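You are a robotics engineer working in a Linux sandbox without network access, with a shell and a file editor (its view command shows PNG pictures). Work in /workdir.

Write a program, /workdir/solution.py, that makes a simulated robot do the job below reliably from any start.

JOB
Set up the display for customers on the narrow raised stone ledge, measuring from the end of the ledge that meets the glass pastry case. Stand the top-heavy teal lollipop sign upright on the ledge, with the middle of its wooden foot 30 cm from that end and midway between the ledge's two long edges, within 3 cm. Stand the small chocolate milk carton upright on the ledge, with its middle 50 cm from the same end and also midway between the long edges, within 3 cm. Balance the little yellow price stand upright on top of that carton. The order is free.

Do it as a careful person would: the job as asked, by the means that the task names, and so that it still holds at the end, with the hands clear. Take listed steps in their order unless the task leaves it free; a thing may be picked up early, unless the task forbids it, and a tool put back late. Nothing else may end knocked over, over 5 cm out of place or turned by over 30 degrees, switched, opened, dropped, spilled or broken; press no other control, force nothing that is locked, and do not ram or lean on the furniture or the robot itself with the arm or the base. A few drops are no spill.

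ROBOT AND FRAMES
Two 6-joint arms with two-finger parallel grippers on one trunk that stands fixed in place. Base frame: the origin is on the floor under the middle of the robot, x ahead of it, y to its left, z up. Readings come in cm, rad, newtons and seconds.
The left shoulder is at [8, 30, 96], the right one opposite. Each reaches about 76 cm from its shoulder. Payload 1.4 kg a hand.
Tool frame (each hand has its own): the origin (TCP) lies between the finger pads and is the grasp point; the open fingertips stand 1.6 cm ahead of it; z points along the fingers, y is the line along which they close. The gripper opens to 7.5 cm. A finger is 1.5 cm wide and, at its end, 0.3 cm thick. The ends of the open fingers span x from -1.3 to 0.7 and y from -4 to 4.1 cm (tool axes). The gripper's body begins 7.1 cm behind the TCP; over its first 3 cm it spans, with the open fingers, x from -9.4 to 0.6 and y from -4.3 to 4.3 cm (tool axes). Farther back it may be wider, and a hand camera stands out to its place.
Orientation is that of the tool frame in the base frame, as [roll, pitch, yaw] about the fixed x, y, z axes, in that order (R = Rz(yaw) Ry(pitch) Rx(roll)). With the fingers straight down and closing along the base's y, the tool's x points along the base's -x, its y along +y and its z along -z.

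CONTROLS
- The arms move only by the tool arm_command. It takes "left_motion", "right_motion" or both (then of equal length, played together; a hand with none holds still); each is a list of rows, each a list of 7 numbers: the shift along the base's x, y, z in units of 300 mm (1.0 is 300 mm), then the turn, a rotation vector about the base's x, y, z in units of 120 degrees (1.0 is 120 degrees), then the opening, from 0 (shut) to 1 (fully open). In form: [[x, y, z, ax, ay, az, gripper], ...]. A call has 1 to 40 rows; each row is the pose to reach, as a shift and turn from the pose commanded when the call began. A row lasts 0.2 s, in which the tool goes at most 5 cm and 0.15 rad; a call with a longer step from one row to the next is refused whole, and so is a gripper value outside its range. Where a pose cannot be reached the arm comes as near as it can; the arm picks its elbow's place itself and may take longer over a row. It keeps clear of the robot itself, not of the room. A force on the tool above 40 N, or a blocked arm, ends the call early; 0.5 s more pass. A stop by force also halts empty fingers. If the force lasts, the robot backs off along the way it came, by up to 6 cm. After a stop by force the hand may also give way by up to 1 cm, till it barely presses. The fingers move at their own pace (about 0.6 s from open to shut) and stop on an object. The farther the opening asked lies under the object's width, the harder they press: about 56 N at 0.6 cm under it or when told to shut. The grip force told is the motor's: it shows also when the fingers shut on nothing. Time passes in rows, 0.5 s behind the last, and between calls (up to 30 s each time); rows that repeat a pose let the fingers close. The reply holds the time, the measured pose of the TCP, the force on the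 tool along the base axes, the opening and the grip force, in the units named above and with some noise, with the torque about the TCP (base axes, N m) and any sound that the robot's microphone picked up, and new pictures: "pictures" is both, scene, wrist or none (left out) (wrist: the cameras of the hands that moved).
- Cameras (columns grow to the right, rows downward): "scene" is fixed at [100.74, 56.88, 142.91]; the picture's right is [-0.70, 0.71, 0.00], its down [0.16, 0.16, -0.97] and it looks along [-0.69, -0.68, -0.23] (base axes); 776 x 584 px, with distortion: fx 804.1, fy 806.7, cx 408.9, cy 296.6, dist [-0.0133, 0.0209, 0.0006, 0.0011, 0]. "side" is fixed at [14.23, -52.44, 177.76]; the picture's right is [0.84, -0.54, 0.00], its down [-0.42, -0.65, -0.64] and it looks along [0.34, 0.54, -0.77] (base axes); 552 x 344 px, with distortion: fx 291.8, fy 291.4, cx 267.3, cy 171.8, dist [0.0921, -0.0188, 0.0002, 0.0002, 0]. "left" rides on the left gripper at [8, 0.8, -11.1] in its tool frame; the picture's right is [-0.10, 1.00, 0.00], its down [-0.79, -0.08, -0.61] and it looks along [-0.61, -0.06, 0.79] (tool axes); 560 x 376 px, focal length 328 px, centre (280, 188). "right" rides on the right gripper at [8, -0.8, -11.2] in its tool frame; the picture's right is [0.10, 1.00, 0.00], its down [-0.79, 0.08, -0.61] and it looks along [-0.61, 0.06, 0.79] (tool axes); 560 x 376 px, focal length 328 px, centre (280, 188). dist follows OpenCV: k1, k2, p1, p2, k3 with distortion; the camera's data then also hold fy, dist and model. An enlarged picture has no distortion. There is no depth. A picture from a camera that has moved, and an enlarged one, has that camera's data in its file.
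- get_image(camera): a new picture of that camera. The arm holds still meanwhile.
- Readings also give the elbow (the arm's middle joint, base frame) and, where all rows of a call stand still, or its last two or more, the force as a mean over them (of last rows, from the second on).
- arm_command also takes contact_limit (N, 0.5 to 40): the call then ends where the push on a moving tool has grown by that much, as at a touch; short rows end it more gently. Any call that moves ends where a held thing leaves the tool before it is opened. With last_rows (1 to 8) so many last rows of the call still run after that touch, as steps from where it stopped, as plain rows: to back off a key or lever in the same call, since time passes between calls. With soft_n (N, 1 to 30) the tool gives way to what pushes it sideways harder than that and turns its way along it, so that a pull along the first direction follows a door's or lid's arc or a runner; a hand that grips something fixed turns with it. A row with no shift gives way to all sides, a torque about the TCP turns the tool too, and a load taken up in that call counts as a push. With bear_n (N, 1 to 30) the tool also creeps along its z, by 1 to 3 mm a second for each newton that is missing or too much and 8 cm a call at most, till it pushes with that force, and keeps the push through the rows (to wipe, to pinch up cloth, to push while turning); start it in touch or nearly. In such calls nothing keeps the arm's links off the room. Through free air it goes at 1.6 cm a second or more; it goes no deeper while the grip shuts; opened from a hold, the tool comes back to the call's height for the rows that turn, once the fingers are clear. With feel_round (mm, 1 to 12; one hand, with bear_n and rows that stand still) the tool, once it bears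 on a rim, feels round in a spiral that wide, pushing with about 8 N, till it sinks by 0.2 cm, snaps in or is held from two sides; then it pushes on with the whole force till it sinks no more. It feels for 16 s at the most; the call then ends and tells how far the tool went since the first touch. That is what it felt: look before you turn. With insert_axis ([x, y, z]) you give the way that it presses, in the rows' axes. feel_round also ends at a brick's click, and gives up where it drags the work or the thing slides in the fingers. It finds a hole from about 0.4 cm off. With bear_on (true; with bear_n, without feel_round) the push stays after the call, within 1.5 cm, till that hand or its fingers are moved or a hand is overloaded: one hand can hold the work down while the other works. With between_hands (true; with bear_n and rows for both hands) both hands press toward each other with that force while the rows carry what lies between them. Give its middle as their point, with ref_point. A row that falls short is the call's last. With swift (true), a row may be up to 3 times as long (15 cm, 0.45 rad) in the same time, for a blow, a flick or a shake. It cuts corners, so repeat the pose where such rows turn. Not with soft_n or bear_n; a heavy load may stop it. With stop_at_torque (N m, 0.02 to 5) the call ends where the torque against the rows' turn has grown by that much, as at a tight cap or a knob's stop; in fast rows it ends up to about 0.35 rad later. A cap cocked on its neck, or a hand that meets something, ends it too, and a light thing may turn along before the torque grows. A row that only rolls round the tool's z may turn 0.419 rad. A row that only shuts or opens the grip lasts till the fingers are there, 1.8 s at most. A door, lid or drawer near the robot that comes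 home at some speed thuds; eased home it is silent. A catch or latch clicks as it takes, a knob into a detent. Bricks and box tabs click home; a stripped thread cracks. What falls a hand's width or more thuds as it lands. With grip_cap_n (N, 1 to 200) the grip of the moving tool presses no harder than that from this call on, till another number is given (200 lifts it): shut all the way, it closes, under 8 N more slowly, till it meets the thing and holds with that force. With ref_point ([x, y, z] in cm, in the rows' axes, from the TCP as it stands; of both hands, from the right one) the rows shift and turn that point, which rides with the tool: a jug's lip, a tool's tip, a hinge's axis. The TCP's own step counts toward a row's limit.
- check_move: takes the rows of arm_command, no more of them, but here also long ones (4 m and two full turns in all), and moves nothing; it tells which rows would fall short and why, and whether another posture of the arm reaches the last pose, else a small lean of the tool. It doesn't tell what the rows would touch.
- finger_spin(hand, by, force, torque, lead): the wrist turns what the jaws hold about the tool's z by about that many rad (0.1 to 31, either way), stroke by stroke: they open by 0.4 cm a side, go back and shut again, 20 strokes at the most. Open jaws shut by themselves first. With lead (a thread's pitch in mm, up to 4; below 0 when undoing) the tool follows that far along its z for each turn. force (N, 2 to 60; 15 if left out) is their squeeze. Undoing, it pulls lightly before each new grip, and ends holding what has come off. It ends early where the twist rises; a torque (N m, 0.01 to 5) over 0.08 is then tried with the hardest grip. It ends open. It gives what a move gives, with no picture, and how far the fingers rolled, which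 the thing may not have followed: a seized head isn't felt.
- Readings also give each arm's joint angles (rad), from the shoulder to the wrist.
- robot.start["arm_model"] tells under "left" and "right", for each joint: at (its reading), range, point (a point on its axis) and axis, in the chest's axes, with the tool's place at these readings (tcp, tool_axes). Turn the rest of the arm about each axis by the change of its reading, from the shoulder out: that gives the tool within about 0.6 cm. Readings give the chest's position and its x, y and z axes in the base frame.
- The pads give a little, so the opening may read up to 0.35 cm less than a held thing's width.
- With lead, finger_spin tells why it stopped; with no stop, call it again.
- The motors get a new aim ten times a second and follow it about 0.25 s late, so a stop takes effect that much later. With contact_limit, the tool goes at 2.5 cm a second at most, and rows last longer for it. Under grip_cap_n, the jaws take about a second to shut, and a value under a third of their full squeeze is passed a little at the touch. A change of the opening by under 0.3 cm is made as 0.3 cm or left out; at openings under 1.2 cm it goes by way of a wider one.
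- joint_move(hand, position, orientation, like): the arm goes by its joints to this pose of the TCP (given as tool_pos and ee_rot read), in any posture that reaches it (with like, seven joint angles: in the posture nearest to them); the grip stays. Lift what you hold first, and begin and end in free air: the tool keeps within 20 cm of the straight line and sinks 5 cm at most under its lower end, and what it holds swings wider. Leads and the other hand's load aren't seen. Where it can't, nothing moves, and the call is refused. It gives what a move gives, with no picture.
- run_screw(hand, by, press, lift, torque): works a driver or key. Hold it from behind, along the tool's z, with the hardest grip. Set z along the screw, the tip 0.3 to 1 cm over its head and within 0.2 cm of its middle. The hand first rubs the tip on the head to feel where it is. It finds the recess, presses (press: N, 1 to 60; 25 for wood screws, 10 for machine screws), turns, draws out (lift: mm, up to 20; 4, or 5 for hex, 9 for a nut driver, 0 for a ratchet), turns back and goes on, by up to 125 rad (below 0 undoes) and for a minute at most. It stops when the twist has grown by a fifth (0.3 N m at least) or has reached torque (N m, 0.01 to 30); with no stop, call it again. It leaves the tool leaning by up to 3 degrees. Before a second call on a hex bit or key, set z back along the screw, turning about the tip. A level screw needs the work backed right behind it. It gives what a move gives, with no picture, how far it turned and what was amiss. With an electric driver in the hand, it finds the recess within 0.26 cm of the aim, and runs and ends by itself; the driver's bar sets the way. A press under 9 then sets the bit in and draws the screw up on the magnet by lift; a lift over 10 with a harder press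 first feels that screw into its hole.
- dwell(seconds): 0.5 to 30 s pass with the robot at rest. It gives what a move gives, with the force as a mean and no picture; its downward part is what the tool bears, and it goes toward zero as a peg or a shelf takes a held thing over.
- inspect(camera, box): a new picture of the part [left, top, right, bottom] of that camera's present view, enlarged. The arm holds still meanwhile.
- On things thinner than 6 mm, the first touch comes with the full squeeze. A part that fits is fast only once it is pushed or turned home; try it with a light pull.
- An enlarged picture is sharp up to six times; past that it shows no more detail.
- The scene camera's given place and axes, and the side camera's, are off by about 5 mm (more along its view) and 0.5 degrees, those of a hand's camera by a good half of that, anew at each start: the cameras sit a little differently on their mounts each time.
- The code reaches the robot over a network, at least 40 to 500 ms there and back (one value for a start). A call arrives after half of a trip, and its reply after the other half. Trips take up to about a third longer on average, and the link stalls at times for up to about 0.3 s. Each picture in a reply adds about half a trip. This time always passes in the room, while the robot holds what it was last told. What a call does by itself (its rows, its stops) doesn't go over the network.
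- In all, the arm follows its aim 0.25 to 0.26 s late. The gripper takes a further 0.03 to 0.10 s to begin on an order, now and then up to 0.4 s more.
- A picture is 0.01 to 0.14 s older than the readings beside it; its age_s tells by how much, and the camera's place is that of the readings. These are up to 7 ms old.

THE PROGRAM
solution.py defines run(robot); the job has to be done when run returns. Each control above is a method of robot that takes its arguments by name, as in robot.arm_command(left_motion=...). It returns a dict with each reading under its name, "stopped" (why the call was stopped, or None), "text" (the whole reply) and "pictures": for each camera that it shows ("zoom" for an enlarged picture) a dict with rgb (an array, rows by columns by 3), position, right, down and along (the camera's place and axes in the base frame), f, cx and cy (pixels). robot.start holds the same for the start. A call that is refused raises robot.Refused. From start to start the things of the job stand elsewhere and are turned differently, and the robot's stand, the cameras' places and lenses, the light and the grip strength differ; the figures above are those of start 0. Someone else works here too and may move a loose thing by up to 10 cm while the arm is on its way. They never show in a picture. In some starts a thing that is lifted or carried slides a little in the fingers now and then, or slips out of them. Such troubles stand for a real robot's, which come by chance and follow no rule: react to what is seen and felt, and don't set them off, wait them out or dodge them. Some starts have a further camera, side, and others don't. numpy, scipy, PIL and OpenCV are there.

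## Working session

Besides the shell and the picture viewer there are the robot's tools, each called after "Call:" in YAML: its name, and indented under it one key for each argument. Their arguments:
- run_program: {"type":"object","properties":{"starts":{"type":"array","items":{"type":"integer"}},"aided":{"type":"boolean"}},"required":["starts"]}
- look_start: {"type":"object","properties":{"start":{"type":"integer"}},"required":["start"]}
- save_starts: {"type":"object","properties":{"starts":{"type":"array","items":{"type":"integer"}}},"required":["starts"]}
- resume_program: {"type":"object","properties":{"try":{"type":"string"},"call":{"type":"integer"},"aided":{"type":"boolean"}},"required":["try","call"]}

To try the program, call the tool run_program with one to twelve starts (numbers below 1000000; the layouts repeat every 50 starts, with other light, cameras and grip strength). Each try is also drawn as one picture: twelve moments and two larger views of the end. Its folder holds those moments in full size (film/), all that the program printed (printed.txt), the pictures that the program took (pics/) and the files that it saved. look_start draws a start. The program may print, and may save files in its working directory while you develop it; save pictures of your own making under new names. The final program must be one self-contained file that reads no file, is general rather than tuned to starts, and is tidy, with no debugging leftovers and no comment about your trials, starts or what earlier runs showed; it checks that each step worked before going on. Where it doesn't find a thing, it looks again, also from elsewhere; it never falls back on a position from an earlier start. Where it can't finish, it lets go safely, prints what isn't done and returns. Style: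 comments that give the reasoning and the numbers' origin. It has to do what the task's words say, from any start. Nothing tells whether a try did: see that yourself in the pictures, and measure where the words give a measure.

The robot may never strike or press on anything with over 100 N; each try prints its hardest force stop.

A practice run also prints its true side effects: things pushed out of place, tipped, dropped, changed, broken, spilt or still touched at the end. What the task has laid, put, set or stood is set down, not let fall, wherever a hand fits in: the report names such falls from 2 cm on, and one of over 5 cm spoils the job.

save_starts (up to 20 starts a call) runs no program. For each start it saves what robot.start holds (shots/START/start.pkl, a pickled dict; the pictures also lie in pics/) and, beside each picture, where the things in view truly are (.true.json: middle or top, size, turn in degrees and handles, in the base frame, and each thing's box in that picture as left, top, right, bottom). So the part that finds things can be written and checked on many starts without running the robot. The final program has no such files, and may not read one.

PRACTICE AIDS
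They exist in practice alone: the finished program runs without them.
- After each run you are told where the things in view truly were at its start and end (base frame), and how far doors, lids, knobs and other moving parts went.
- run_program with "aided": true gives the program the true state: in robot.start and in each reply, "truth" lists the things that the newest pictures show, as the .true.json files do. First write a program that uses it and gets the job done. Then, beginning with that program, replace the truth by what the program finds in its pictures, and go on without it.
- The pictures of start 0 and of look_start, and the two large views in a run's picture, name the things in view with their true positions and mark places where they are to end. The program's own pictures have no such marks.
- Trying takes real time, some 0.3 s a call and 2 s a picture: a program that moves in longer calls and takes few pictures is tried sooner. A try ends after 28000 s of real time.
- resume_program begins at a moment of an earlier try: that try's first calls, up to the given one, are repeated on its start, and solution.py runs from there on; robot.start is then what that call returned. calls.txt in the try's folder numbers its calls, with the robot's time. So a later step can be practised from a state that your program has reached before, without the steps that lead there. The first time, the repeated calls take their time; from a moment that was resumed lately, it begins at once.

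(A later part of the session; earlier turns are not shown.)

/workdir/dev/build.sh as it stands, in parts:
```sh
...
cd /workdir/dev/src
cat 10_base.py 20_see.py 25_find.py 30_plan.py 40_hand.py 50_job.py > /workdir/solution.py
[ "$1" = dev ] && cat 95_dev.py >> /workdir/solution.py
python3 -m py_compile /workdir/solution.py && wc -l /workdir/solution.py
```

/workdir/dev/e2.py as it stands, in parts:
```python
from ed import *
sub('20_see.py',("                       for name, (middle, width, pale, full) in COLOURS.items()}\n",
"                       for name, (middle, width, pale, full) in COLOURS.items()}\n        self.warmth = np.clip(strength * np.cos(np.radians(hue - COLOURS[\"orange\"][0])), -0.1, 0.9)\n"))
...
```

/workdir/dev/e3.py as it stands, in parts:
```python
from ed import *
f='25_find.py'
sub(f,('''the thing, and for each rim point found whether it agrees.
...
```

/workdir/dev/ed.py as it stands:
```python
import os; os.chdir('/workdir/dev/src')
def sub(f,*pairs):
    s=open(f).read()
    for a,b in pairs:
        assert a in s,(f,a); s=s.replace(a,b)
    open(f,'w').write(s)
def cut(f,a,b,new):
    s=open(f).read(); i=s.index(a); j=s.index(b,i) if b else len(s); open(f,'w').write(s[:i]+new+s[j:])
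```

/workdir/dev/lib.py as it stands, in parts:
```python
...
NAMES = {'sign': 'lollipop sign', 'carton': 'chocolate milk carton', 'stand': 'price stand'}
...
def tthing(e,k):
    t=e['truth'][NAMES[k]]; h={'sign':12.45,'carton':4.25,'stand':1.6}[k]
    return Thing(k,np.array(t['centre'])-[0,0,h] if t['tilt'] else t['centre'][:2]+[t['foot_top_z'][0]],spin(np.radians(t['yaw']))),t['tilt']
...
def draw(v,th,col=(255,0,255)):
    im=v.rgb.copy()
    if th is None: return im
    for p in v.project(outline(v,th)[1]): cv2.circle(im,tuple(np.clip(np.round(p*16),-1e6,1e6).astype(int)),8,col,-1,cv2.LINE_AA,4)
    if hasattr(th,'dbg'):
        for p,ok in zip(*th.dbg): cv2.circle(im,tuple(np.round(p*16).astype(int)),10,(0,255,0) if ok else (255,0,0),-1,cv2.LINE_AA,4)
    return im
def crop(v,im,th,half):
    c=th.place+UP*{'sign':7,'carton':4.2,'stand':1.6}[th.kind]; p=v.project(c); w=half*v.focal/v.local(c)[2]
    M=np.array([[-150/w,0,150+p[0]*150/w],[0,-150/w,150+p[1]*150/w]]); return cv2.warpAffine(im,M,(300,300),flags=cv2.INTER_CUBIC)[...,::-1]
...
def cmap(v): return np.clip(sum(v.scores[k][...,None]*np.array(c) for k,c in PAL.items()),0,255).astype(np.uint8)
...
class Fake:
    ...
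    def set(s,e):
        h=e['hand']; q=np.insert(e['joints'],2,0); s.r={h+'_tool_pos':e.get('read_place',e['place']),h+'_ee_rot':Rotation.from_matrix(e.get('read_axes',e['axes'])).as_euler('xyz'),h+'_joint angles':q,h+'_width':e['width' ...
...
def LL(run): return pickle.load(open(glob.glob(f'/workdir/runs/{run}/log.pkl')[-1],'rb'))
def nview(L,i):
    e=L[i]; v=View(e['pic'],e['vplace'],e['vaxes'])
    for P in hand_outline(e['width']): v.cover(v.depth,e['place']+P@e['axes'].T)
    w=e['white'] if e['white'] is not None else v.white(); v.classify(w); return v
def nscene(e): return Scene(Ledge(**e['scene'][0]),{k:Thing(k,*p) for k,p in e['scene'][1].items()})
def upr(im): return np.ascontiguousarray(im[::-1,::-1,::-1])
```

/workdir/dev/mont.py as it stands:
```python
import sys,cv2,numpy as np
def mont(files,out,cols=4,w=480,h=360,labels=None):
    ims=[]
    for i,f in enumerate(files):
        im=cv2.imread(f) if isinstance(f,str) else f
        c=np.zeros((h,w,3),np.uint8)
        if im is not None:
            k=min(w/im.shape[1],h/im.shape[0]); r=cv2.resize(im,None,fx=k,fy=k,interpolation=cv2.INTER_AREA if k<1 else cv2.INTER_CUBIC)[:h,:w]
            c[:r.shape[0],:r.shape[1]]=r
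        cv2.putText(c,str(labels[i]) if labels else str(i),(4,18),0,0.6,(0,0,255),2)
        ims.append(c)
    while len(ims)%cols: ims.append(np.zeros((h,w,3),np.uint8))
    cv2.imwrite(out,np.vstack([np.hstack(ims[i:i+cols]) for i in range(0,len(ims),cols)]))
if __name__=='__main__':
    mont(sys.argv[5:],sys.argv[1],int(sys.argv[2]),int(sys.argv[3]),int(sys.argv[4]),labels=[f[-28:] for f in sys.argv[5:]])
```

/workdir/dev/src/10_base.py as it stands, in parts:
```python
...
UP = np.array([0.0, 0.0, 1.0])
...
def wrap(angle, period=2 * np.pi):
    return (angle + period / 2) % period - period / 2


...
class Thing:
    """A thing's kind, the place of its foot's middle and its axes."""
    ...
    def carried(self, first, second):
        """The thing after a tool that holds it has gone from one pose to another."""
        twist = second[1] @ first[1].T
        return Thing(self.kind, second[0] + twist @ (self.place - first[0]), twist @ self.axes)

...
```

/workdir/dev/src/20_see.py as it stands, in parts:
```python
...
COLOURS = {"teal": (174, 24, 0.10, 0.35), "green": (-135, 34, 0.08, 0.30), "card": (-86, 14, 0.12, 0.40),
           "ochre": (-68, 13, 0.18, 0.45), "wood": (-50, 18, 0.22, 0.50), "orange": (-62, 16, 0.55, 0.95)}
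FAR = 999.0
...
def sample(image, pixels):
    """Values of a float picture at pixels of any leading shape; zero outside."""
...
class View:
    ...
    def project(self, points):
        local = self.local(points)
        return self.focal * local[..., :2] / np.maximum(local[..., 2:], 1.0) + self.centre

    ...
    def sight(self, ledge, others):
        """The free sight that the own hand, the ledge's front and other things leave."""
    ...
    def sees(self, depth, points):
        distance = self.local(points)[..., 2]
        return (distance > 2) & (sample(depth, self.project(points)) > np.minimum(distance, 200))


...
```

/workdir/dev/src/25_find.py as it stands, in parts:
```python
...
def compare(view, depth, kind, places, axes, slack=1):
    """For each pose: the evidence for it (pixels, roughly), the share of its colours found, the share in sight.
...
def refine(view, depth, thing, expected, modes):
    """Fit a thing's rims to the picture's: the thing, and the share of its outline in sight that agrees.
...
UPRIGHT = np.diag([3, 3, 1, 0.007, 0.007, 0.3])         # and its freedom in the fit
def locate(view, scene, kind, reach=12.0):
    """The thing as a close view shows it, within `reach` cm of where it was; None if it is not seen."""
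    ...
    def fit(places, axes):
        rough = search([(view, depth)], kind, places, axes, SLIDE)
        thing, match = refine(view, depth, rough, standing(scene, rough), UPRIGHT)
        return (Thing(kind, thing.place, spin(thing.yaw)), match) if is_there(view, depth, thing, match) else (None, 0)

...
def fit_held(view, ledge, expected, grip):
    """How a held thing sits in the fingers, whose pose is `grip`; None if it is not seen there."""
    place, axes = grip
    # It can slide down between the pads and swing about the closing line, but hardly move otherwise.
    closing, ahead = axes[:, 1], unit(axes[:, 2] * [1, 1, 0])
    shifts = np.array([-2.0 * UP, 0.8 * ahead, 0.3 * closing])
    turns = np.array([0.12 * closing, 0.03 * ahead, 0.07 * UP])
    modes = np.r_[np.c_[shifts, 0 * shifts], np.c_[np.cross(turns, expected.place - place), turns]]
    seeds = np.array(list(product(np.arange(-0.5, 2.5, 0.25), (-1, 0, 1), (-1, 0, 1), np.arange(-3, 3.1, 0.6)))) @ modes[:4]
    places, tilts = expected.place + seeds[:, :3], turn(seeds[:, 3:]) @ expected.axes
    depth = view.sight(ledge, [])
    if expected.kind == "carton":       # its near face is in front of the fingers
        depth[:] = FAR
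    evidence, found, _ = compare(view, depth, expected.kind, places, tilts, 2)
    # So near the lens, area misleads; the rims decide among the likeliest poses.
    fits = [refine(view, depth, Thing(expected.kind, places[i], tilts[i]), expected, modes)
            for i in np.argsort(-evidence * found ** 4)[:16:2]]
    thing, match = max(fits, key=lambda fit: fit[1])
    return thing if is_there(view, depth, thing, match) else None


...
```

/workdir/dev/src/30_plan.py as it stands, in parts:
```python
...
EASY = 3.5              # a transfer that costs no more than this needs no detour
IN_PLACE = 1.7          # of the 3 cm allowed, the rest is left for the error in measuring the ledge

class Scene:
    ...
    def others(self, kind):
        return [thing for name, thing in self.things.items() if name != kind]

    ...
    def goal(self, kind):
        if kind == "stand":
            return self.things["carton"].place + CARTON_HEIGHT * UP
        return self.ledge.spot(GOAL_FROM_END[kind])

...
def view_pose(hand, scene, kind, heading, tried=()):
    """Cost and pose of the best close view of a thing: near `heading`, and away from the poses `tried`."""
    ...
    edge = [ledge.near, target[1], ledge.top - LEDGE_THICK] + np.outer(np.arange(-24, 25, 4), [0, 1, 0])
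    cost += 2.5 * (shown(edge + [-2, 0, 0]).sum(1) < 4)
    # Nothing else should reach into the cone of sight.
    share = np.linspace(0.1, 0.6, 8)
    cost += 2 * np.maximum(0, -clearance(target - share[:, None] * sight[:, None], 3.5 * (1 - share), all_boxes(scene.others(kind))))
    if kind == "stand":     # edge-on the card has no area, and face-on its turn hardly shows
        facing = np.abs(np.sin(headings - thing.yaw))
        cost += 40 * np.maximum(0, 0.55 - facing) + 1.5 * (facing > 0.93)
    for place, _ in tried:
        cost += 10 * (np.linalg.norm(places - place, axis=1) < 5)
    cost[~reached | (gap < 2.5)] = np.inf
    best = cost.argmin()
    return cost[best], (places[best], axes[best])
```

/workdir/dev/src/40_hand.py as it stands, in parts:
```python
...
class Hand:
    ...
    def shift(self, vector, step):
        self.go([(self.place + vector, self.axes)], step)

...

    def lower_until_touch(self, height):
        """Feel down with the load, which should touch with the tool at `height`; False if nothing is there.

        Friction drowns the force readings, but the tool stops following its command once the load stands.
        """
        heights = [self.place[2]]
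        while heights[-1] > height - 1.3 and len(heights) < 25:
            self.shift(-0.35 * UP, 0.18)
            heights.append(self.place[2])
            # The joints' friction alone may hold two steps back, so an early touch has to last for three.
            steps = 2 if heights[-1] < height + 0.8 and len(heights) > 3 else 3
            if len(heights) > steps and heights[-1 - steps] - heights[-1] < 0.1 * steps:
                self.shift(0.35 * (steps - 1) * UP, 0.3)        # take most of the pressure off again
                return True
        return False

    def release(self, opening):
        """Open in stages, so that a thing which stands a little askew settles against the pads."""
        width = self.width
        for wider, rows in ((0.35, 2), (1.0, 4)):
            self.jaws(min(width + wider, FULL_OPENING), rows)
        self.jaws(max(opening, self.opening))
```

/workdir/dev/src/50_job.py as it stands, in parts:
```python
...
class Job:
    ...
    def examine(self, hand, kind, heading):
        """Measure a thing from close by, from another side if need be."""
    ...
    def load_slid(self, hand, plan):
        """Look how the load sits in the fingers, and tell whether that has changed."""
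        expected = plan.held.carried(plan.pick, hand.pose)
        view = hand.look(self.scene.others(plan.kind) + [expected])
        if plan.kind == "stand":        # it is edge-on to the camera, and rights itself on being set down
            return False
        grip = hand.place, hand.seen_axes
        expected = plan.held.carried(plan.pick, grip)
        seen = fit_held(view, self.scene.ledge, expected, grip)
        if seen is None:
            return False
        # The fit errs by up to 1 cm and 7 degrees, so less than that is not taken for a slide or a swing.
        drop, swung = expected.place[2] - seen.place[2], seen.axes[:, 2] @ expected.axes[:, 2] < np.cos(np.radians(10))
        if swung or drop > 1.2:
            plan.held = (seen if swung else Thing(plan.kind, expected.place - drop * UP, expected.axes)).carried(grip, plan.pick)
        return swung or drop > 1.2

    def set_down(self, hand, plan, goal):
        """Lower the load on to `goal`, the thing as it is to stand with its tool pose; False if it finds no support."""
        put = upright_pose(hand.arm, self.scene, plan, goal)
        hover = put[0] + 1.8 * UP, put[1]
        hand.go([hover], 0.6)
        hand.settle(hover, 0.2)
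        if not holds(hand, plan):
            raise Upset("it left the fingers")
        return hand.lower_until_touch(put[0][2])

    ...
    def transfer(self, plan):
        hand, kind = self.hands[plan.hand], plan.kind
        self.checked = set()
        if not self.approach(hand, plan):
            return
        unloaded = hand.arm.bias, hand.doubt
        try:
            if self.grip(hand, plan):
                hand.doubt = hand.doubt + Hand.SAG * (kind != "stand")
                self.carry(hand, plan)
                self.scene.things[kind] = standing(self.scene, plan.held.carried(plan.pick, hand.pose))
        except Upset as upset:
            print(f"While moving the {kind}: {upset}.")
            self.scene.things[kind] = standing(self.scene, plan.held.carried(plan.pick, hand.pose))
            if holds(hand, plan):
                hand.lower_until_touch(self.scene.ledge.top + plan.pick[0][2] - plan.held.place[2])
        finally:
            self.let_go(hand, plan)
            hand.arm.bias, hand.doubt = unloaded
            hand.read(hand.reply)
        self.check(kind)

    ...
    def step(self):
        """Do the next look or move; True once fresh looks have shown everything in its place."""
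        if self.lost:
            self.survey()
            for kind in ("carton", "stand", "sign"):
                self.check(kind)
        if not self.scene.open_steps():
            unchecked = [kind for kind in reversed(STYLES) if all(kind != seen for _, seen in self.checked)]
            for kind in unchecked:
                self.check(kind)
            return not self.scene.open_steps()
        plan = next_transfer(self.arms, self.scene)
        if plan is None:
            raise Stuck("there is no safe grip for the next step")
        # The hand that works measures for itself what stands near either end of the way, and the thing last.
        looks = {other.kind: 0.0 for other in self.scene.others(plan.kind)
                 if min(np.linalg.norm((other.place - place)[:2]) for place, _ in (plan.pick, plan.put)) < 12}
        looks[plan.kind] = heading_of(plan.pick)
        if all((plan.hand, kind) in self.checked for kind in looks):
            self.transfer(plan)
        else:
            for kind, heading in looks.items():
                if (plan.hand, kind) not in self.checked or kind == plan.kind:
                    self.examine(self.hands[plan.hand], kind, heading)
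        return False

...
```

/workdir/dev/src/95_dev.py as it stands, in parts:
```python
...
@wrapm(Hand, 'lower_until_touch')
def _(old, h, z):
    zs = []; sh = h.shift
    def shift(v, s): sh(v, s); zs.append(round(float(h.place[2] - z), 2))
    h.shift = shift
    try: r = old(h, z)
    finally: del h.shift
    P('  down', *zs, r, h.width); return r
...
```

```bash
cd /workdir/runs; cat > /workdir/dev/odd.sh <<'E'
#!/bin/sh
# odd.sh RUNPREFIX : the unusual lines of dev.txt
for d in /workdir/runs/$1_*; do echo "== ${d##*/}"; grep -E '!!|SLID|NOFIT|ABAND|None|False|^    #' $d/dev.txt | cut -c1-150 | head -${2:-12}; done
E
chmod +x /workdir/dev/odd.sh; /workdir/dev/odd.sh 015; sed -n 1,16p 015_start114/dev.txt | cut -c1-140; cat 015*/dev.txt | grep -E '^  down' | cut -c8- | tr '\n' ';'
```

```text
== 015_start108
    #35 stand look: stand (-2.3,-2.5,0.7) (-2.1,-2.3,0.7)6
    #36 stand look: stand (2.4,2.0,-0.5) (0.3,-0.3,0.2)1
== 015_start111
== 015_start112
    #4 carton look: carton (2.7,-2.4,-0.0) (4.1,-1.7,0.0)24
  held#10 w0.94 [55.3,-4.4,117.1] y-89 t1 (1.2,0.7,-0.1)-0 SLID (-0.1,-0.1,-3.2) tilt 2 fit (1.2,0.6,-0.1)0 t2 
    #25 carton look: carton (-4.2,2.8,-0.3) (0.6,1.0,-0.2)13
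  held#29 w4.0 [59.4,-2.9,108.8] y172 t2 (-1.4,0.3,0.2)0 SLID (-0.2,-0.1,-3.8) tilt 3 fit (0.8,0.2,0.2)1 t1 
    !! carton held left hand out of reach, approached as far as the arm can: row 3 (row 3: the arm is stretched; short by 0.5 cm and 0.0 rad)
    !! carton held left hand out of reach, approached as far as the arm can: row 1 (row 1: the arm is stretched; short by 0.3 cm and 0.0 rad)
    !! carton held left hand out of reach, approached as far as the arm can: row 1 (row 1: the arm is stretched; short by 0.4 cm and 0.0 rad)
    #30 carton look: carton (2.8,-0.2,0.2) (1.2,0.4,0.3)-1
== 015_start113
== 015_start114
    #4 carton look: carton (2.8,-0.7,-0.4) (3.2,-0.1,-0.4)26
    #24 carton look: carton (2.5,-0.5,-0.5) (2.5,0.2,-0.4)23
== 015_start115
  held#9 w0.9 [53.7,-14.9,117.0] y-87 t0 (1.3,0.1,0.3)-2 SLID (-0.1,-0.0,-2.8) tilt 2 fit (0.9,-0.2,0.3)-1 t1 
  held#12 w0.86 [53.9,-14.9,117.0] y-90 t0 (1.4,0.0,0.1)0 SLID (0.0,0.0,-2.0) tilt 0 fit (0.7,-0.2,0.1)-0 t1 
    !! carton look right hand out of reach, approached as far as the arm can: row 13 (row 13: the arm can't take that pose from this posture; short by
  held#30 w4.02 [50.3,19.7,108.8] y13 t0 (1.0,-0.1,0.2)-0 SLID (-0.0,-0.0,-2.4) tilt 0 fit (0.9,0.1,0.2)-1 t2 
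== 015_start116
  held#23 w4.01 [54.4,20.7,112.0] y139 t2 (-0.5,0.4,-4.9)1 SLID (0.0,-0.0,-4.4) tilt 1 fit (-0.1,0.5,-4.9)-1 t0 
  down 1.45 1.02 0.31 -0.26 -0.92 -1.13 -1.45 False 4.01
  held#30 w4.01 [53.6,-8.3,108.9] y139 t5 (-0.1,-0.4,0.0)1 SLID (-0.2,-0.0,-3.9) tilt 4 fit (-0.1,0.6,0.0)-2 t5 
    !! carton held left hand out of reach, approached as far as the arm can: row 5 (row 5: the arm is stretched; short by 0.3 cm and 0.0 rad)
    !! carton held left hand out of reach, approached as far as the arm can: row 2 (row 2: the arm is stretched; short by 0.6 cm and 0.0 rad)
    !! carton held left hand out of reach, approached as far as the arm can: row 1 (row 1: the arm is stretched; short by 0.3 cm and 0.0 rad)
== 015_start117
== 015_start118
== 015_start119
  held#24 w4.0 [57.2,-3.7,108.9] y160 t3 (0.8,0.1,0.5)0 SLID (-0.2,-0.1,-3.5) tilt 3 fit (1.1,0.6,0.5)-3 t4 
survey 4 (0.4,-0.5) (0.5,1.0,0.0)3 (0.4,0.7,0.0)4 (-0.4,0.4,0.0)-4
    #4 carton look: carton (2.8,-0.7,-0.4) (3.2,-0.1,-0.4)26
  look#4-4 ca l (2.7,-0.1,0.0)26 off (-0.5,0.0,0.4)  [51.9,22.8,108.7] y37 t0
  look#5-6 st l (-0.1,-0.1,0.0)0 off (-0.4,0.0,-0.0)  [52.3,1.2,106.1] y-59 t0
  look#7-7 si r (0.6,0.3,0.0)0 off (0.9,0.0,-0.3)  [53.2,-14.2,116.9] y-90 t0
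sign r c0.1 w1.0 az0>0 dip11 up2.5 t45
  pre#8 (-0.7,-0.3,0.2) [53.2,-14.2,116.9] y-90 t0
  grip 0.87 39.2 True
  held#9 w0.87 [53.4,-13.9,119.7] y-90 t2 (0.2,0.1,-0.3)-0  fit (-0.2,0.0,0.2)-0 t1 
  held#10 w0.87 [51.3,-34.6,119.9] y-90 t2 (0.5,0.3,-0.2)-1  fit (0.2,0.3,0.4)-1 t3 
  down 1.5 1.16 0.86 0.71 0.24 0.02 -0.22 -0.17 -0.18 True 0.87
  look#11-11 si r (0.5,-0.0,0.0)1 off (0.7,0.0,-0.6)  [51.0,-34.4,116.9] y-90 t0
survey 4 (0.4,-0.5) (-0.1,0.1,0.0)-0 (0.1,0.6,0.0)3 (0.3,0.1,0.0)-1
  look#16-16 ca l (1.3,-0.0,0.0)9 off (-0.3,0.0,0.4)  [51.9,22.8,108.7] y37 t0
  look#17-18 st l (-0.2,0.1,0.0)0 off (-0.5,0.0,-0.0)  [52.3,1.2,106.1] y-59 t0
  look#19-19 si r (0.5,0.2,0.0)1 off (0.7,0.0,-0.4)  [51.0,-34.4,116.9] y-90 t0
1.86 1.54 1.23 0.98 0.68 0.36 0.33 0.31 0.33 True 0.96;1.54 1.3 1.01 0.67 0.49 0.25 0.1 -0.16 -0.44 -0.48 -0.48 -0.45 True 0.16;1.64 0.79 0.75 0.73 0.72 True 3.98;1.62 1.15 0.71 0.49 0.23 0.21 0.23 0.23 True 0.16;1.36 0.93 0.8 0.4 0.25 -0.22 -0.33 -0.37 -0.36 True 0.87;1.7 1.44 1.29 0.79 0.49 0.16 0.06 -0.17 -0.53 -0.57 -0.59 -0.55 True 0.15;0.9 0.66 0.61 0.58 0.58 True 6.0;1.42 0.97 0.63 0.11 -0.03 -0.07 -0.07 True 0.15;0.99 0.59 0.22 0.16 0.08 0.09 True 0.94;1.66 1.51 1.13 0.79 0.53 0.28 -0.03 -0.23 -0.25 -0.23 -0.22 True 0.94;1.62 1.19 0.89 0.58 0.45 0.17 0.14 0.13 0.15 True 0.16;0.61 0.56 0.48 0.51 True 4.0;1.38 1.22 0.83 0.54 0.53 0.53 0.53 True 4.0;1.66 1.19 0.85 0.49 0.06 -0.04 -0.06 -0.05 True 0.16;1.45 1.05 0.75 0.49 0.53 0.51 0.52 True 0.95;1.42 1.06 1.11 0.64 0.41 0.13 0.02 -0.31 -0.27 -0.63 -0.64 -0.62 -0.6 True 0.17;1.16 0.32 0.03 -0.05 -0.08 -0.1 True 4.0;1.26 0.7 0.38 0.36 0.36 0.35 True 0.17;1.5 1.16 0.86 0.71 0.24 0.02 -0.22 -0.17 -0.18 True 0.87;1.82 1.91 1.56 1.68 True 0.9;1.7 1.46 0.92 0.75 0.48 0.2 0.16 0.19 0.2 True 0.82;1.57 1.25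 1.03 0.78 0.52 0.15 -0.06 -0.33 -0.31 -0.28 -0.27 True 0.86;1.49 1.27 1.17 0.77 0.5 0.11 0.02 0.03 0.05 True 0.12;1.74 1.16 0.68 0.32 0.29 0.27 0.29 True 3.98;1.45 0.85 0.17 0.13 0.13 0.12 True 3.98;1.32 0.86 0.61 0.62 0.65 0.66 True 0.12;1.69 1.3 1.0 0.72 0.47 0.34 0.36 0.37 True 0.87;1.57 1.22 0.96 0.85 0.52 0.39 0.4 0.41 True 0.13;1.45 1.02 0.31 -0.26 -0.92 -1.13 -1.45 False 4.01;0.84 0.73 0.62 0.56 0.5 True 3.99;1.12 0.56 -0.03 -0.03 -0.05 0.0 True 3.99;1.66 1.2 0.97 0.64 0.3 0.02 0.04 0.09 0.02 True 0.17;1.65 1.27 0.93 0.66 0.26 0.22 0.2 0.2 True 0.86;1.8 1.29 0.75 0.25 -0.1 -0.12 -0.15 -0.13 True 0.16;1.42 0.76 0.66 0.61 0.6 True 3.98;0.95 0.15 -0.24 -0.28 -0.27 -0.29 True 0.16;1.98 1.94 1.64 1.67 True 0.92;1.79 1.98 1.67 1.57 True 0.16;1.69 0.76 0.53 0.51 0.51 0.48 True 6.0;1.66 1.33 0.88 0.47 -0.01 -0.04 -0.05 -0.04 True 0.16;1.69 1.32 1.08 0.67 0.45 0.05 -0.32 -0.47 -0.46 -0.45 True 0.89;1.32 1.08 1.0 0.74 0.52 0.13 -0.09 -0.11 -0.08 -0.07 True 0.16;0.85 0.8 0.72 1.33 True 3.99;1.27 0.92 0.16 0.03 0.0 -0.01 True 0.16;
```

```bash
cd /workdir/dev; cat > t18.py <<'E'
from lib import *
# locate / fit_held on logged pictures: [(run,i)], fit (magenta), truth (green)
ims=[];lab=[];cm=[]
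for run,i in eval(sys.argv[1]):
    run=run if '_' in run else '015_start'+run
    L=LL(run); e=L[i]; v=nview(L,i); k=e['tag'].split()[0]; S=nscene(e); b=S.things[k]; T=tthing(e,k)[0]; T.place[2]=e['truth'][NAMES[k]]['centre'][2]-{'sign':12.45,'carton':4.25,'stand':1.6}[k]
    d=v.sight(S.ledge,S.others(k))
    if 'held' in e['tag']:
        j=max(j for j in range(i) if L[j]['tag']==k+' pre'); A=L[j]['axes']; h=L[j]['place'][2]-b.place[2]-{'sign':0,'carton':3}[k]
        g=(e['place'],e['axes']); b=b.carried((b.place+h*UP,A),g); r=fit_held(v,S.ledge,b,g); d[:]=FAR
    else: r=locate(v,S,k,2.0 if 'zoom' in e['tag'] else 12.0)
    def info(t): th,m=refine(v,d,t,t,UPRIGHT); return f'{(th.place-T.place).round(1)} {np.degrees(wrap(th.yaw-T.yaw,np.pi)):.0f} {np.ravel(compare(v,d,k,th.place[None],th.axes[None]))} m{m:.2f}'
    print(run[-3:],i,e['tag'],'found',r and info(r),'| truth',info(T),'| before',(b.place-T.place).round(1))
    im=draw(v,r); v2=v.rgb; v.rgb=im; im=draw(v,T,(0,255,0)); v.rgb=v2
    if len(sys.argv)>2: ims.append(crop(v,im,T,7)); cm.append(crop(v,cmap(v),T,7))
    else: ims.append(upr(im)); cm.append(upr(cmap(v)))
    lab.append(f'{run[-3:]} {i}')
n=len(ims); w=min(560,1880//min(n,4))
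if len(sys.argv)>2: mont(ims+cm,'m1.png',n,300,300,lab+['']*n)
else: mont(ims+cm*(n<=4),'m1.png',min(4,n),w,w*376//560,lab+['']*n)
E
python3 t18.py "[('112',4),('114',4),('112',25),('108',35),('116',23),('014_start108',26)]" c
```

```text
112 4 carton look found [ 4.2 -1.8  0. ] 24 [713.51   0.54   1.  ] m0.38 | truth [-0.8  0.5  0.5] 0 [-2628.85     0.41     0.99] m0.21 | before [1.5 0.7 0. ]
114 4 carton look found [ 3.2 -0.1 -0.4] 26 [109.77   0.51   1.  ] m0.40 | truth [ 0.6  0.2 -0.1] 2 [-527.95    0.48    1.  ] m0.46 | before [0.4 0.7 0. ]
112 25 carton look found [ 0.5  1.  -0.2] 14 [1914.23    0.72    0.78] m0.52 | truth [ 0.8  0.8 -0.2] 4 [416.5    0.54   0.81] m0.37 | before [ 4.7 -1.7  0. ]
108 35 stand look found [-2.1 -2.3  0.7] 6 [1975.39    0.97    1.  ] m0.57 | truth [ 0.3 -0.3  0.2] -0 [1818.39    0.99    1.  ] m0.73 | before [0.2 0.2 0. ]
116 23 carton held found [ 0.   0.3 -4.8] -3 [2704.43    0.56    0.5 ] m0.66 | truth [-0.1  0.6  0.1] -0 [5997.7     0.63    1.  ] m0.53 | before [-0.5  0.4 -0.4]
108 26 carton look found [ 0.2  1.2 -0.3] 14 [4363.73    0.82    1.  ] m0.41 | truth [ 0.2  0.4 -0.3] 1 [3663.09    0.71    1.  ] m0.37 | before [-0.1  0.6  0. ]
```

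View /workdir/dev/m1.png

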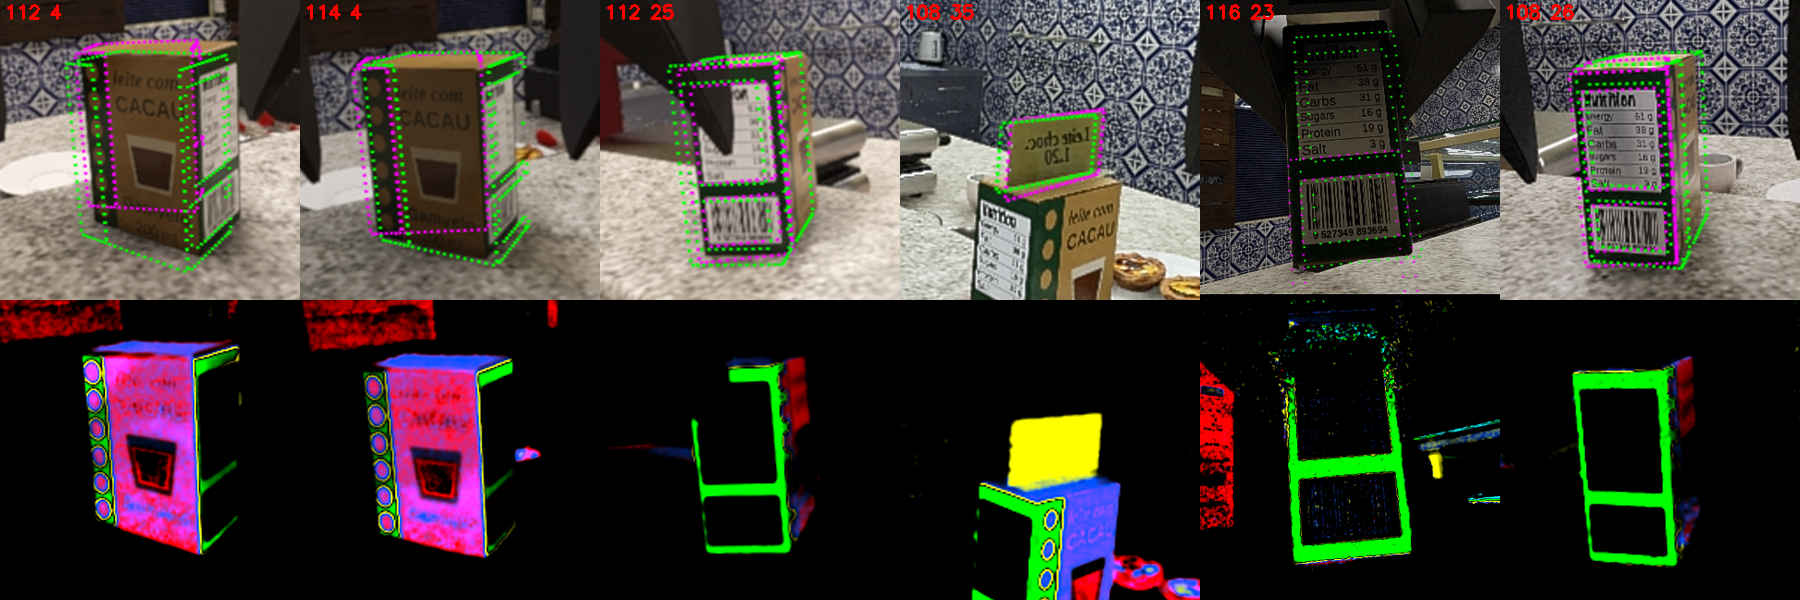

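```bash
cd /workdir/dev; cat > t23.py <<'E'
from lib import *
for f in sorted(glob.glob('/workdir/runs/01[145]_*/log.pkl')):
    run=f.split('/')[-2]; L=LL(run); H=[];Gn=[]
    for i,e in enumerate(L):
        if e['tag']!='carton look' or NAMES['carton'] not in e['truth']: continue
        T,tilt=tthing(e,'carton'); v=nview(L,i); S=nscene(e); d=v.sight(S.ledge,S.others('carton'))
        th,m=refine(v,d,T,T,UPRIGHT); eye=(v.place-th.place)@th.axes
        for s in(1,-1):
            if -s*eye[1]/np.linalg.norm(eye)>.25:
                P=np.array([[x*s,-2*s,z] for x in np.linspace(-.8,2.4,8) for z in np.linspace(.6,8,16)]); W=th.place+P@th.axes.T; ok=v.sees(d,W)
                if ok.sum()<30: continue
                t=sample(v.tint,v.project(W[ok]))-e['white']; h=np.degrees(np.arctan2(t[:,1],t[:,0])); H.append(np.r_[np.percentile(h,[25,50,75]),np.median(np.hypot(*t.T))])
    if H: H=np.array(H); print(run,len(H),'hue min',H[:,1].min().round(),'max',H[:,1].max().round(),'q75max',H[:,2].max().round(),'str',H[:,3].min().round(2),H[:,3].max().round(2),end=' || ' )
E
python3 t23.py | sed 's/ || /\n/g' | paste - -
```

```text
011_start100 1 hue min -65.0 max -65.0 q75max -64.0 str 0.7 0.7	011_start101 3 hue min -62.0 max -60.0 q75max -58.0 str 0.28 0.41
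011_start102 6 hue min -66.0 max -60.0 q75max -58.0 str 0.52 0.92	011_start103 2 hue min -62.0 max -62.0 q75max -57.0 str 0.46 0.67
014_start104 5 hue min -67.0 max -64.0 q75max -59.0 str 0.39 0.79	014_start105 1 hue min -63.0 max -63.0 q75max -58.0 str 0.43 0.43
014_start106 4 hue min -64.0 max -63.0 q75max -57.0 str 0.76 0.89	014_start107 3 hue min -68.0 max -65.0 q75max -62.0 str 0.44 0.52
014_start108 9 hue min -66.0 max -52.0 q75max -48.0 str 0.24 0.62	014_start109 4 hue min -63.0 max -61.0 q75max -59.0 str 0.35 0.48
014_start110 3 hue min -64.0 max -60.0 q75max -59.0 str 0.54 0.57	014_start111 1 hue min -65.0 max -65.0 q75max -62.0 str 0.86 0.86
015_start108 4 hue min -67.0 max -64.0 q75max -62.0 str 0.57 0.58	015_start111 5 hue min -66.0 max -63.0 q75max -60.0 str 0.53 0.89
015_start112 4 hue min -66.0 max -59.0 q75max -58.0 str 0.5 0.64	015_start113 2 hue min -68.0 max -65.0 q75max -62.0 str 0.54 0.57
015_start114 4 hue min -60.0 max -59.0 q75max -58.0 str 0.52 0.54	015_start115 6 hue min -67.0 max -52.0 q75max -51.0 str 0.25 0.59
015_start116 4 hue min -67.0 max -61.0 q75max -57.0 str 0.37 0.66	015_start117 3 hue min -67.0 max -38.0 q75max -32.0 str 0.04 0.6
015_start118 5 hue min -67.0 max -65.0 q75max -62.0 str 0.69 0.96	015_start119 2 hue min -66.0 max -65.0 q75max -63.0 str 0.64 0.71
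```

```bash
cd /workdir/dev; cat > e5.py <<'E'
from ed import *
sub('20_see.py',('"ochre": (-68, 13, 0.18, 0.45)','"ochre": (-64, 20, 0.16, 0.40)'))
sub('25_find.py',('''    thing, match = max(fits, key=lambda fit: fit[1])
''','''    # A fit that leaves the picture in part has fewer rims to show for itself.
    in_sight = compare(view, depth, expected.kind, *(np.array([getattr(fit[0], name) for fit in fits]) for name in ("place", "axes")))[2]
    thing, match = fits[np.argmax(in_sight * [match for _, match in fits])]
'''))
E
python3 e5.py; cat > t24.py <<'E'
from lib import *
import warnings; warnings.simplefilter('ignore')
from multiprocessing import Pool
# regression: locate on looks / pre, fit_held on held.  usage: t24.py PATTERN KINDS [exec code]
if len(sys.argv)>3: exec(sys.argv[3])
HH={'sign':12.45,'carton':4.25,'stand':1.6}
def job(f):
    run=f.split('/')[-2]; L=LL(run); R=[]
    for i,e in enumerate(L):
        t=e['tag'].split()
        if len(t)!=2 or NAMES[t[0]] not in e['truth'] or e['tag'] not in sys.argv[2] and t[0]+'*' not in sys.argv[2]: continue
        if run=='014_start111' and i>16: break
        k=t[0]; tr=e['truth'][NAMES[k]]; T=tthing(e,k)[0]; T.place[2]=tr['centre'][2]-HH[k]
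        if tr['tilt']>15 or T.place[2]<100: continue
        v=nview(L,i); S=nscene(e); b=S.things[k]
        if t[1]=='held':
            if k=='stand': continue
            j=max(j for j in range(i) if L[j]['tag']==k+' pre'); A=L[j]['axes']; h=L[j]['place'][2]-b.place[2]-{'sign':0,'carton':3}[k]
            g=(e['place'],e['axes']); b=b.carried((b.place+h*UP,A),g); r=fit_held(v,S.ledge,b,g)
            R.append((run,i,e['tag'],r and np.r_[r.place+r.axes[:,2]*HH[k]-tr['centre'],np.degrees(np.arccos(r.axes[2,2]))-tr['tilt']]))
        else:
            r=locate(v,S,k); R.append((run,i,e['tag'],r and np.r_[r.place-T.place,np.degrees(wrap(r.yaw-T.yaw,np.pi))]))
    return R
if __name__=='__main__':
    R=sum(Pool(2).map(job,sorted(glob.glob(f'/workdir/runs/{sys.argv[1]}_*/log.pkl')),1),[])
    for tag in sorted({r[2] for r in R}):
        rows=[r for r in R if r[2]==tag]; E=np.array([r[3] for r in rows if r[3] is not None])
        print(tag,len(rows),'None',[f'{r[0][1:3]}.{r[0][-3:]}#{r[1]}' for r in rows if r[3] is None],'mean',E.mean(0),'sd',E.std(0))
        print('   ',*[f'{r[0][1:3]}.{r[0][-3:]}#{r[1]}{r[3].round(1)}' for r in rows if r[3] is not None and (np.abs(r[3]-E.mean(0))>[1.8,1.6,1,8]).any()])
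E
export OMP_NUM_THREADS=1; python3 t24.py '01[145]' 'carton*' "COLOURS['ochre']=(-68,13,.18,.45)"; python3 t24.py '01[145]' 'carton* sign held'
```

```text
carton held 54 None [] mean [0.32 0.13 0.22 0.55] sd [0.58 0.41 0.28 0.92]
    14.110#15[ 0.1  0.2  1.3 -0.1]
carton look 128 None ['11.102#18', '11.102#19', '11.102#21'] mean [ 0.48  0.08 -0.02  1.42] sd [0.8  0.65 0.28 5.77]
    11.101#4[-1.5 -0.5  0.3  0.7] 11.101#20[ 0.3  0.3 -0.2 10.9] 11.101#23[ 0.3  0.5 -0.1 11.2] 11.102#20[ -0.9  -5.    0.8 -30.4] 14.107#17[ 3.1 -0.4 -0.1  0.9] 14.108#26[ 0.2  1.2 -0.3 14.5] 15.112#4[ 4.1 -1.7  0.  23.6] 15.112#25[ 0.6  1.  -0.2 13. ] 15.114#4[ 3.2 -0.1 -0.4 26.4] 15.114#24[ 2.5  0.2 -0.4 22.8] 15.114#32[ 2.5 -0.  -0.5 23.6]
carton pre 30 None [] mean [0.37 0.17 0.1  1.44] sd [0.53 0.37 0.18 1.68]
   
carton held 54 None [] mean [0.32 0.13 0.22 0.55] sd [0.58 0.41 0.28 0.92]
    14.110#15[ 0.1  0.2  1.3 -0.1]
carton look 128 None ['11.102#18', '11.102#19', '11.102#20'] mean [ 0.35  0.09 -0.    0.41] sd [0.63 0.61 0.27 3.26]
    11.101#4[-1.5 -0.5  0.3  0.7] 11.101#23[ 0.3  0.5 -0.2 11.1] 11.102#21[ -0.9  -4.6   0.4 -25.7] 14.107#17[ 3.1 -0.4 -0.1  0.8] 15.112#25[ 0.6  1.  -0.2 12. ]
carton pre 30 None [] mean [0.37 0.17 0.12 1.49] sd [0.54 0.38 0.22 1.72]
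   
sign held 46 None [] mean [-0.1  -0.38  0.22  0.39] sd [0.6  0.29 0.23 1.5 ]
   
```

```bash
cd /workdir/runs; cut -c1-125 015_start112/dev.txt | sed -n '1,6p;24,48p'; grep -h ^survey 015*/dev.txt | cut -c1-22 | tr '\n' ' '
```

```text
survey 4 (0.9,0.3) (-1.1,0.4,0.0)-2 (1.5,0.7,0.0)-0 (-1.8,0.3,0.0)1
    #4 carton look: carton (2.7,-2.4,-0.0) (4.1,-1.7,0.0)24
  look#4-4 ca l (4.7,-1.7,0.0)24 off (0.6,0.0,0.0)  [56.2,32.7,108.7] y-152 t0
  look#5-6 st l (0.1,0.1,0.0)0 off (1.0,0.0,-0.6)  [55.9,16.6,106.1] y-107 t0
  look#7-7 si l (1.0,-0.1,0.0)-0 off (0.9,0.0,-0.7)  [55.3,-4.6,116.9] y-90 t0
  look#8-8 si r (0.9,0.6,0.0)0 off (1.2,0.0,-0.2)  [55.3,-4.6,116.9] y-90 t0
  held#19 w0.16 [55.6,16.7,108.7] y-137 t1 (0.4,0.1,-0.1)0   
  held#20 w0.16 [56.6,-13.0,107.4] y-179 t2 (0.6,0.9,0.2)-0   
  down 1.62 1.19 0.89 0.58 0.45 0.17 0.14 0.13 0.15 True 0.16
  look#21-22 st r (0.8,0.5,0.0)-0 off (0.8,0.0,-0.1)  [56.5,-13.4,106.1] y180 t0
  look#23-24 st l (0.8,0.8,0.0)-0 off (1.2,0.0,-0.7)  [56.5,-13.4,106.1] y180 t0
    #25 carton look: carton (-4.2,2.8,-0.3) (0.6,1.0,-0.2)13
  look#25-26 ca l (0.8,0.5,0.0)3 off (1.1,0.0,-0.3)  [56.2,32.7,108.7] y-152 t0
carton l c0.3 w4.0 az31>-10 dip24 up2.5 t211
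  pre#27 (-0.3,-0.4,-0.0) [56.2,32.7,108.7] y-152 t0
  grip 4.01 9.9 True
  held#28 w4.0 [56.0,32.7,111.7] y-150 t1 (1.1,0.4,-0.1)1  fit (0.9,0.1,0.0)1 t1 
  held#29 w4.0 [59.4,-2.9,108.8] y172 t2 (-1.4,0.3,0.2)0 SLID (-0.2,-0.1,-3.8) tilt 3 fit (0.8,0.2,0.2)1 t1 
    !! carton held left hand out of reach, approached as far as the arm can: row 3 (row 3: the arm is stretched; short by 0.5
    !! carton held left hand out of reach, approached as far as the arm can: row 1 (row 1: the arm is stretched; short by 0.3
    !! carton held left hand out of reach, approached as far as the arm can: row 1 (row 1: the arm is stretched; short by 0.4
  down 0.61 0.56 0.48 0.51 True 4.0
    #30 carton look: carton (2.8,-0.2,0.2) (1.2,0.4,0.3)-1
  look#30-30 ca l (0.8,0.4,0.0)-1 off (0.7,0.0,-0.5)  [58.1,-4.0,108.7] y169 t0
  look#31-32 st r (0.8,0.6,0.0)-0 off (0.8,0.0,-0.1)  [56.5,-13.4,106.1] y180 t0
  look#33-33 ca r (0.8,-0.1,0.0)1 off (0.9,0.0,-0.1)  [58.1,-4.0,108.7] y169 t0
carton r c0.1 w4.0 az-10>-10 dip17 up2.5 t273
  pre#34 (-0.2,0.4,-0.1) [58.1,-4.0,108.7] y169 t0
  grip 4.03 10.6 True
  held#35 w4.0 [57.8,-4.2,110.6] y171 t1 (1.1,0.1,0.5)-0  fit (0.9,0.0,0.1)-0 t2 
  held#36 w4.0 [56.3,-3.8,110.3] y170 t2 (1.0,0.3,0.5)0  fit (0.8,0.2,0.2)0 t2 
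survey 4 (0.4,-0.6) (- survey 4 (0.3,0.5) (1. survey 4 (0.9,0.3) (-1 survey 4 (0.0,-0.4) (0 survey 4 (0.4,-0.5) (0 survey 4 (0.4,-0.5) (- survey 4 (0.4,-0.5) (- survey 4 (0.4,-0.5) (- survey 4 (0.9,0.3) (0. survey 4 (-0.3,-0.2) ( survey 4 (1.0,-0.5) (2 survey 4 (1.0,0.6) (0. survey 4 (1.1,-0.3) (0 
```

```bash
cd /workdir/dev; cat > t25.py <<'E'
import re,glob,sys,numpy as np
# final offset of the stand on the carton, from dev.txt
out=[]
for f in sorted(glob.glob(f'/workdir/runs/{sys.argv[1]}_*/dev.txt')):
    P={}; last=''
    for l in open(f):
        m=re.match(r'  look#\S+ (..) (.) \((.*?)\)\S+ .*\[(.*)\] y(\S+)',l)
        if m: P[m[1]]=(np.array(eval(m[4])),np.radians(float(m[5])))
        if l.startswith('stand '): last=l.split()[1]+' '+l.split()[4]
    if 'st' in P and P['st'][0][2]>112:
        (s,a),(c,b)=P['st'],P['ca']; d=(s-c)[:2]; n=np.array([-np.sin(a),np.cos(a)]); u=np.array([np.cos(a),np.sin(a)])
        print(f.split('/')[-2],last,f'along {d@u*np.sign(u[0]):.1f} across(own) {d@n:.1f} left {d@n*np.sign(n[1]):.1f} card left {(d@n-.6)*np.sign(n[1]):.1f} / {(d@n+.6)*np.sign(n[1]):.1f}  rel yaw {np.degrees((a-b+np.pi/2)%np.pi-np.pi/2):.0f}')
E
python3 t25.py '01[145]'; tail -12 ../runs/015_start118/dev.txt | cut -c1-120
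```

```text
011_start100 l az-30>-40 along 0.3 across(own) 0.5 left -0.5 card left 0.1 / -1.1  rel yaw 0
011_start101 l az12>0 along -0.2 across(own) 0.8 left 0.8 card left 0.2 / 1.4  rel yaw -1
011_start102 r az1>0 along 0.6 across(own) 0.3 left -0.3 card left 0.3 / -0.9  rel yaw -70
011_start103 r az-4>10 along -0.1 across(own) 0.6 left -0.6 card left 0.0 / -1.2  rel yaw -7
014_start104 r az22>40 along 0.2 across(own) 0.6 left -0.6 card left 0.0 / -1.2  rel yaw -9
014_start105 l az-20>-30 along 0.3 across(own) 0.7 left -0.7 card left -0.1 / -1.3  rel yaw 10
014_start106 l az3>-20 along -0.0 across(own) 0.6 left 0.6 card left 0.0 / 1.2  rel yaw -90
014_start107 l az-30>-50 along 0.3 across(own) 0.2 left 0.2 card left -0.4 / 0.8  rel yaw 0
014_start108 l az-41>-40 along 0.2 across(own) 0.7 left -0.7 card left -0.1 / -1.3  rel yaw -40
014_start109 l az-31>-10 along 0.4 across(own) 0.2 left -0.2 card left 0.4 / -0.8  rel yaw -10
014_start110 l az-10>-40 along -0.1 across(own) -0.1 left 0.1 card left 0.7 / -0.5  rel yaw -40
015_start108 r az1>0 along 0.2 across(own) 0.8 left -0.8 card left -0.2 / -1.4  rel yaw 1
015_start111 r az-1>50 along 0.0 across(own) 0.6 left 0.6 card left -0.0 / 1.2  rel yaw -10
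015_start112 r az-1>-10 along 0.3 across(own) 0.6 left -0.6 card left 0.0 / -1.2  rel yaw 1
015_start113 r az-1>-10 along 0.3 across(own) 0.7 left 0.7 card left 0.1 / 1.3  rel yaw 10
015_start115 r az-1>0 along 0.5 across(own) 0.7 left 0.7 card left 0.1 / 1.3  rel yaw 0
015_start116 r az-10>-20 along 0.1 across(own) 0.4 left -0.4 card left 0.2 / -1.0  rel yaw 10
015_start117 r az0>0 along 0.3 across(own) 0.7 left -0.7 card left -0.1 / -1.3  rel yaw 8
015_start118 r az2>0 along 0.2 across(own) 1.4 left 1.4 card left 0.8 / 2.0  rel yaw -80
015_start119 r az10>-10 along 0.2 across(own) 1.1 left 1.1 card left 0.5 / 1.7  rel yaw 10
  look#27-27 ca r (1.0,-0.2,0.0)-2 off (-0.7,0.0,-0.2)  [51.1,-8.2,108.7] y-100 t0
  look#28-29 st r (1.0,-1.1,0.0)0 off (-0.5,0.0,-0.2)  [51.6,-16.0,106.1] y2 t0
stand r c1.4 w0.2 az2>0 dip14 up11.0 t201
  pre#30 (-0.2,0.1,0.0) [51.6,-16.0,106.1] y2 t0
  grip 0.16 10.5 True
  held#31 w0.16 [51.6,-15.9,117.2] y3 t0 (1.1,-1.3,-0.1)-1   
  held#32 w0.16 [50.8,-7.1,117.1] y1 t1 (1.1,-1.5,-0.0)-1   
  down 1.66 1.33 0.88 0.47 -0.01 -0.04 -0.05 -0.04 True 0.16
  look#33-34 st r (1.0,-1.2,0.0)0 off (-0.4,0.0,-0.1)  [51.3,-6.8,114.6] y0 t0
  look#35-35 ca r (0.9,-0.3,0.0)-2 off (-0.7,0.0,-0.1)  [51.1,-8.2,108.7] y-100 t0
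  look#36-36 si r (1.0,-0.3,0.0)-0 off (-0.6,0.0,-0.1)  [51.0,-27.6,116.9] y-89 t0
clock 253.0 cpu 30
```

```bash
cd /workdir/dev; cat > e6.py <<'E'
from ed import *
f='40_hand.py'
cut(f,"    def lower_until_touch","    def release",'''    def lower_until_touch(self, height, lowest):
        """Feel down with the load, which should touch with the tool at `height`; False if nothing is there by `lowest`.

        Friction drowns the force readings, but the tool stops following its command once the load stands.
        """
        heights = [self.place[2]]
        while heights[-1] > lowest and len(heights) < 50:
            self.shift(-0.35 * UP, 0.18)
            heights.append(self.place[2])
            # The joints' friction alone may hold the first three steps back, so an early touch has to last longer.
            early = np.clip(np.ceil((heights[-1] - height - 0.75) / 0.25), 0, 3)
            steps = int(max(2 + early, 6 - len(heights)))
            if len(heights) > steps and max(heights[-1 - steps:]) - heights[-1] < 0.09 * steps:
                self.shift(0.3 * (steps - 1) * UP, 0.3)     # take most of the pressure off again
                return True
        return False

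''')
f='50_job.py'
cut(f,"        # The fit errs by up to","    def set_down",'''        # The fit errs by up to 1 cm and 7 degrees, so less than that is not taken for a slide or a swing.
        swung = seen.axes[:, 2] @ expected.axes[:, 2] < np.cos(np.radians(10))
        slid = swung or expected.place[2] - seen.place[2] > 1.2 or np.linalg.norm(expected.place - seen.place) > 2.0
        if slid:
            plan.held = Thing(plan.kind, seen.place, seen.axes if swung else expected.axes).carried(grip, plan.pick)
        return slid

''')
sub(f,("        return hand.lower_until_touch(put[0][2])","        return hand.lower_until_touch(put[0][2], min(put[0][2], goal[1][0][2]) - 1.3)      # in case the slide was misjudged"),
("                hand.lower_until_touch(self.scene.ledge.top + plan.pick[0][2] - plan.held.place[2])",
 "                height = self.scene.ledge.top + plan.pick[0][2] - plan.held.place[2]\n                hand.lower_until_touch(height, height - 1.3)"),
('''        looks = {other.kind: 0.0 for other in self.scene.others(plan.kind)
                 if min(np.linalg.norm((other.place - place)[:2]) for place, _ in (plan.pick, plan.put)) < 12}
''','''        hand = self.hands[plan.hand]
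        looks = {other.kind: 0.0 for other in self.scene.others(plan.kind)
                 if min(np.linalg.norm((other.place - place)[:2]) for place, _ in (plan.pick, plan.put)) < 12
                 and view_pose(hand, self.scene, other.kind, 0.0)[0] < 15}
'''),("self.examine(self.hands[plan.hand], kind, heading)","self.examine(hand, kind, heading)"))
f='30_plan.py'
sub(f,("IN_PLACE = 1.7 ","IN_PLACE = 1.5 "),('''    for place, _ in tried:''','''    if kind == "carton":    # its turn shows best where two of its walls do
        cost += 4 * np.maximum(0, 0.6 - np.abs(np.sin(2 * (headings - thing.yaw))))
    for place, _ in tried:'''))
sub('95_dev.py',("def _(old, h, z):","def _(old, h, z, low):"),("r = old(h, z)\n","r = old(h, z, low)\n"))
E
python3 e6.py; ./build.sh dev; cat > t26.py <<'E'
from lib import *
# did anything move before it was first touched?
for f in sorted(glob.glob(f'/workdir/runs/{sys.argv[1]}_*/log.pkl')):
    run=f.split('/')[-2]; L=LL(run); first={}; held=set()
    for i,e in enumerate(L):
        if 'held' in e['tag']: held.add(e['tag'].split()[0])
        for k,n in NAMES.items():
            if n in e['truth'] and k not in held:
                c=np.array(e['truth'][n]['centre']); first.setdefault(k,c)
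                if np.linalg.norm(c-first[k])>.7: print(run,i,e['tag'],k,first[k],c); first[k]=c
E
python3 t26.py '01[0145]'
```

```text
1461 /workdir/solution.py
011_start102 18 carton look stand [ 50.2  -0.2 106.1] [ 54.5  -8.4 106.1]
```

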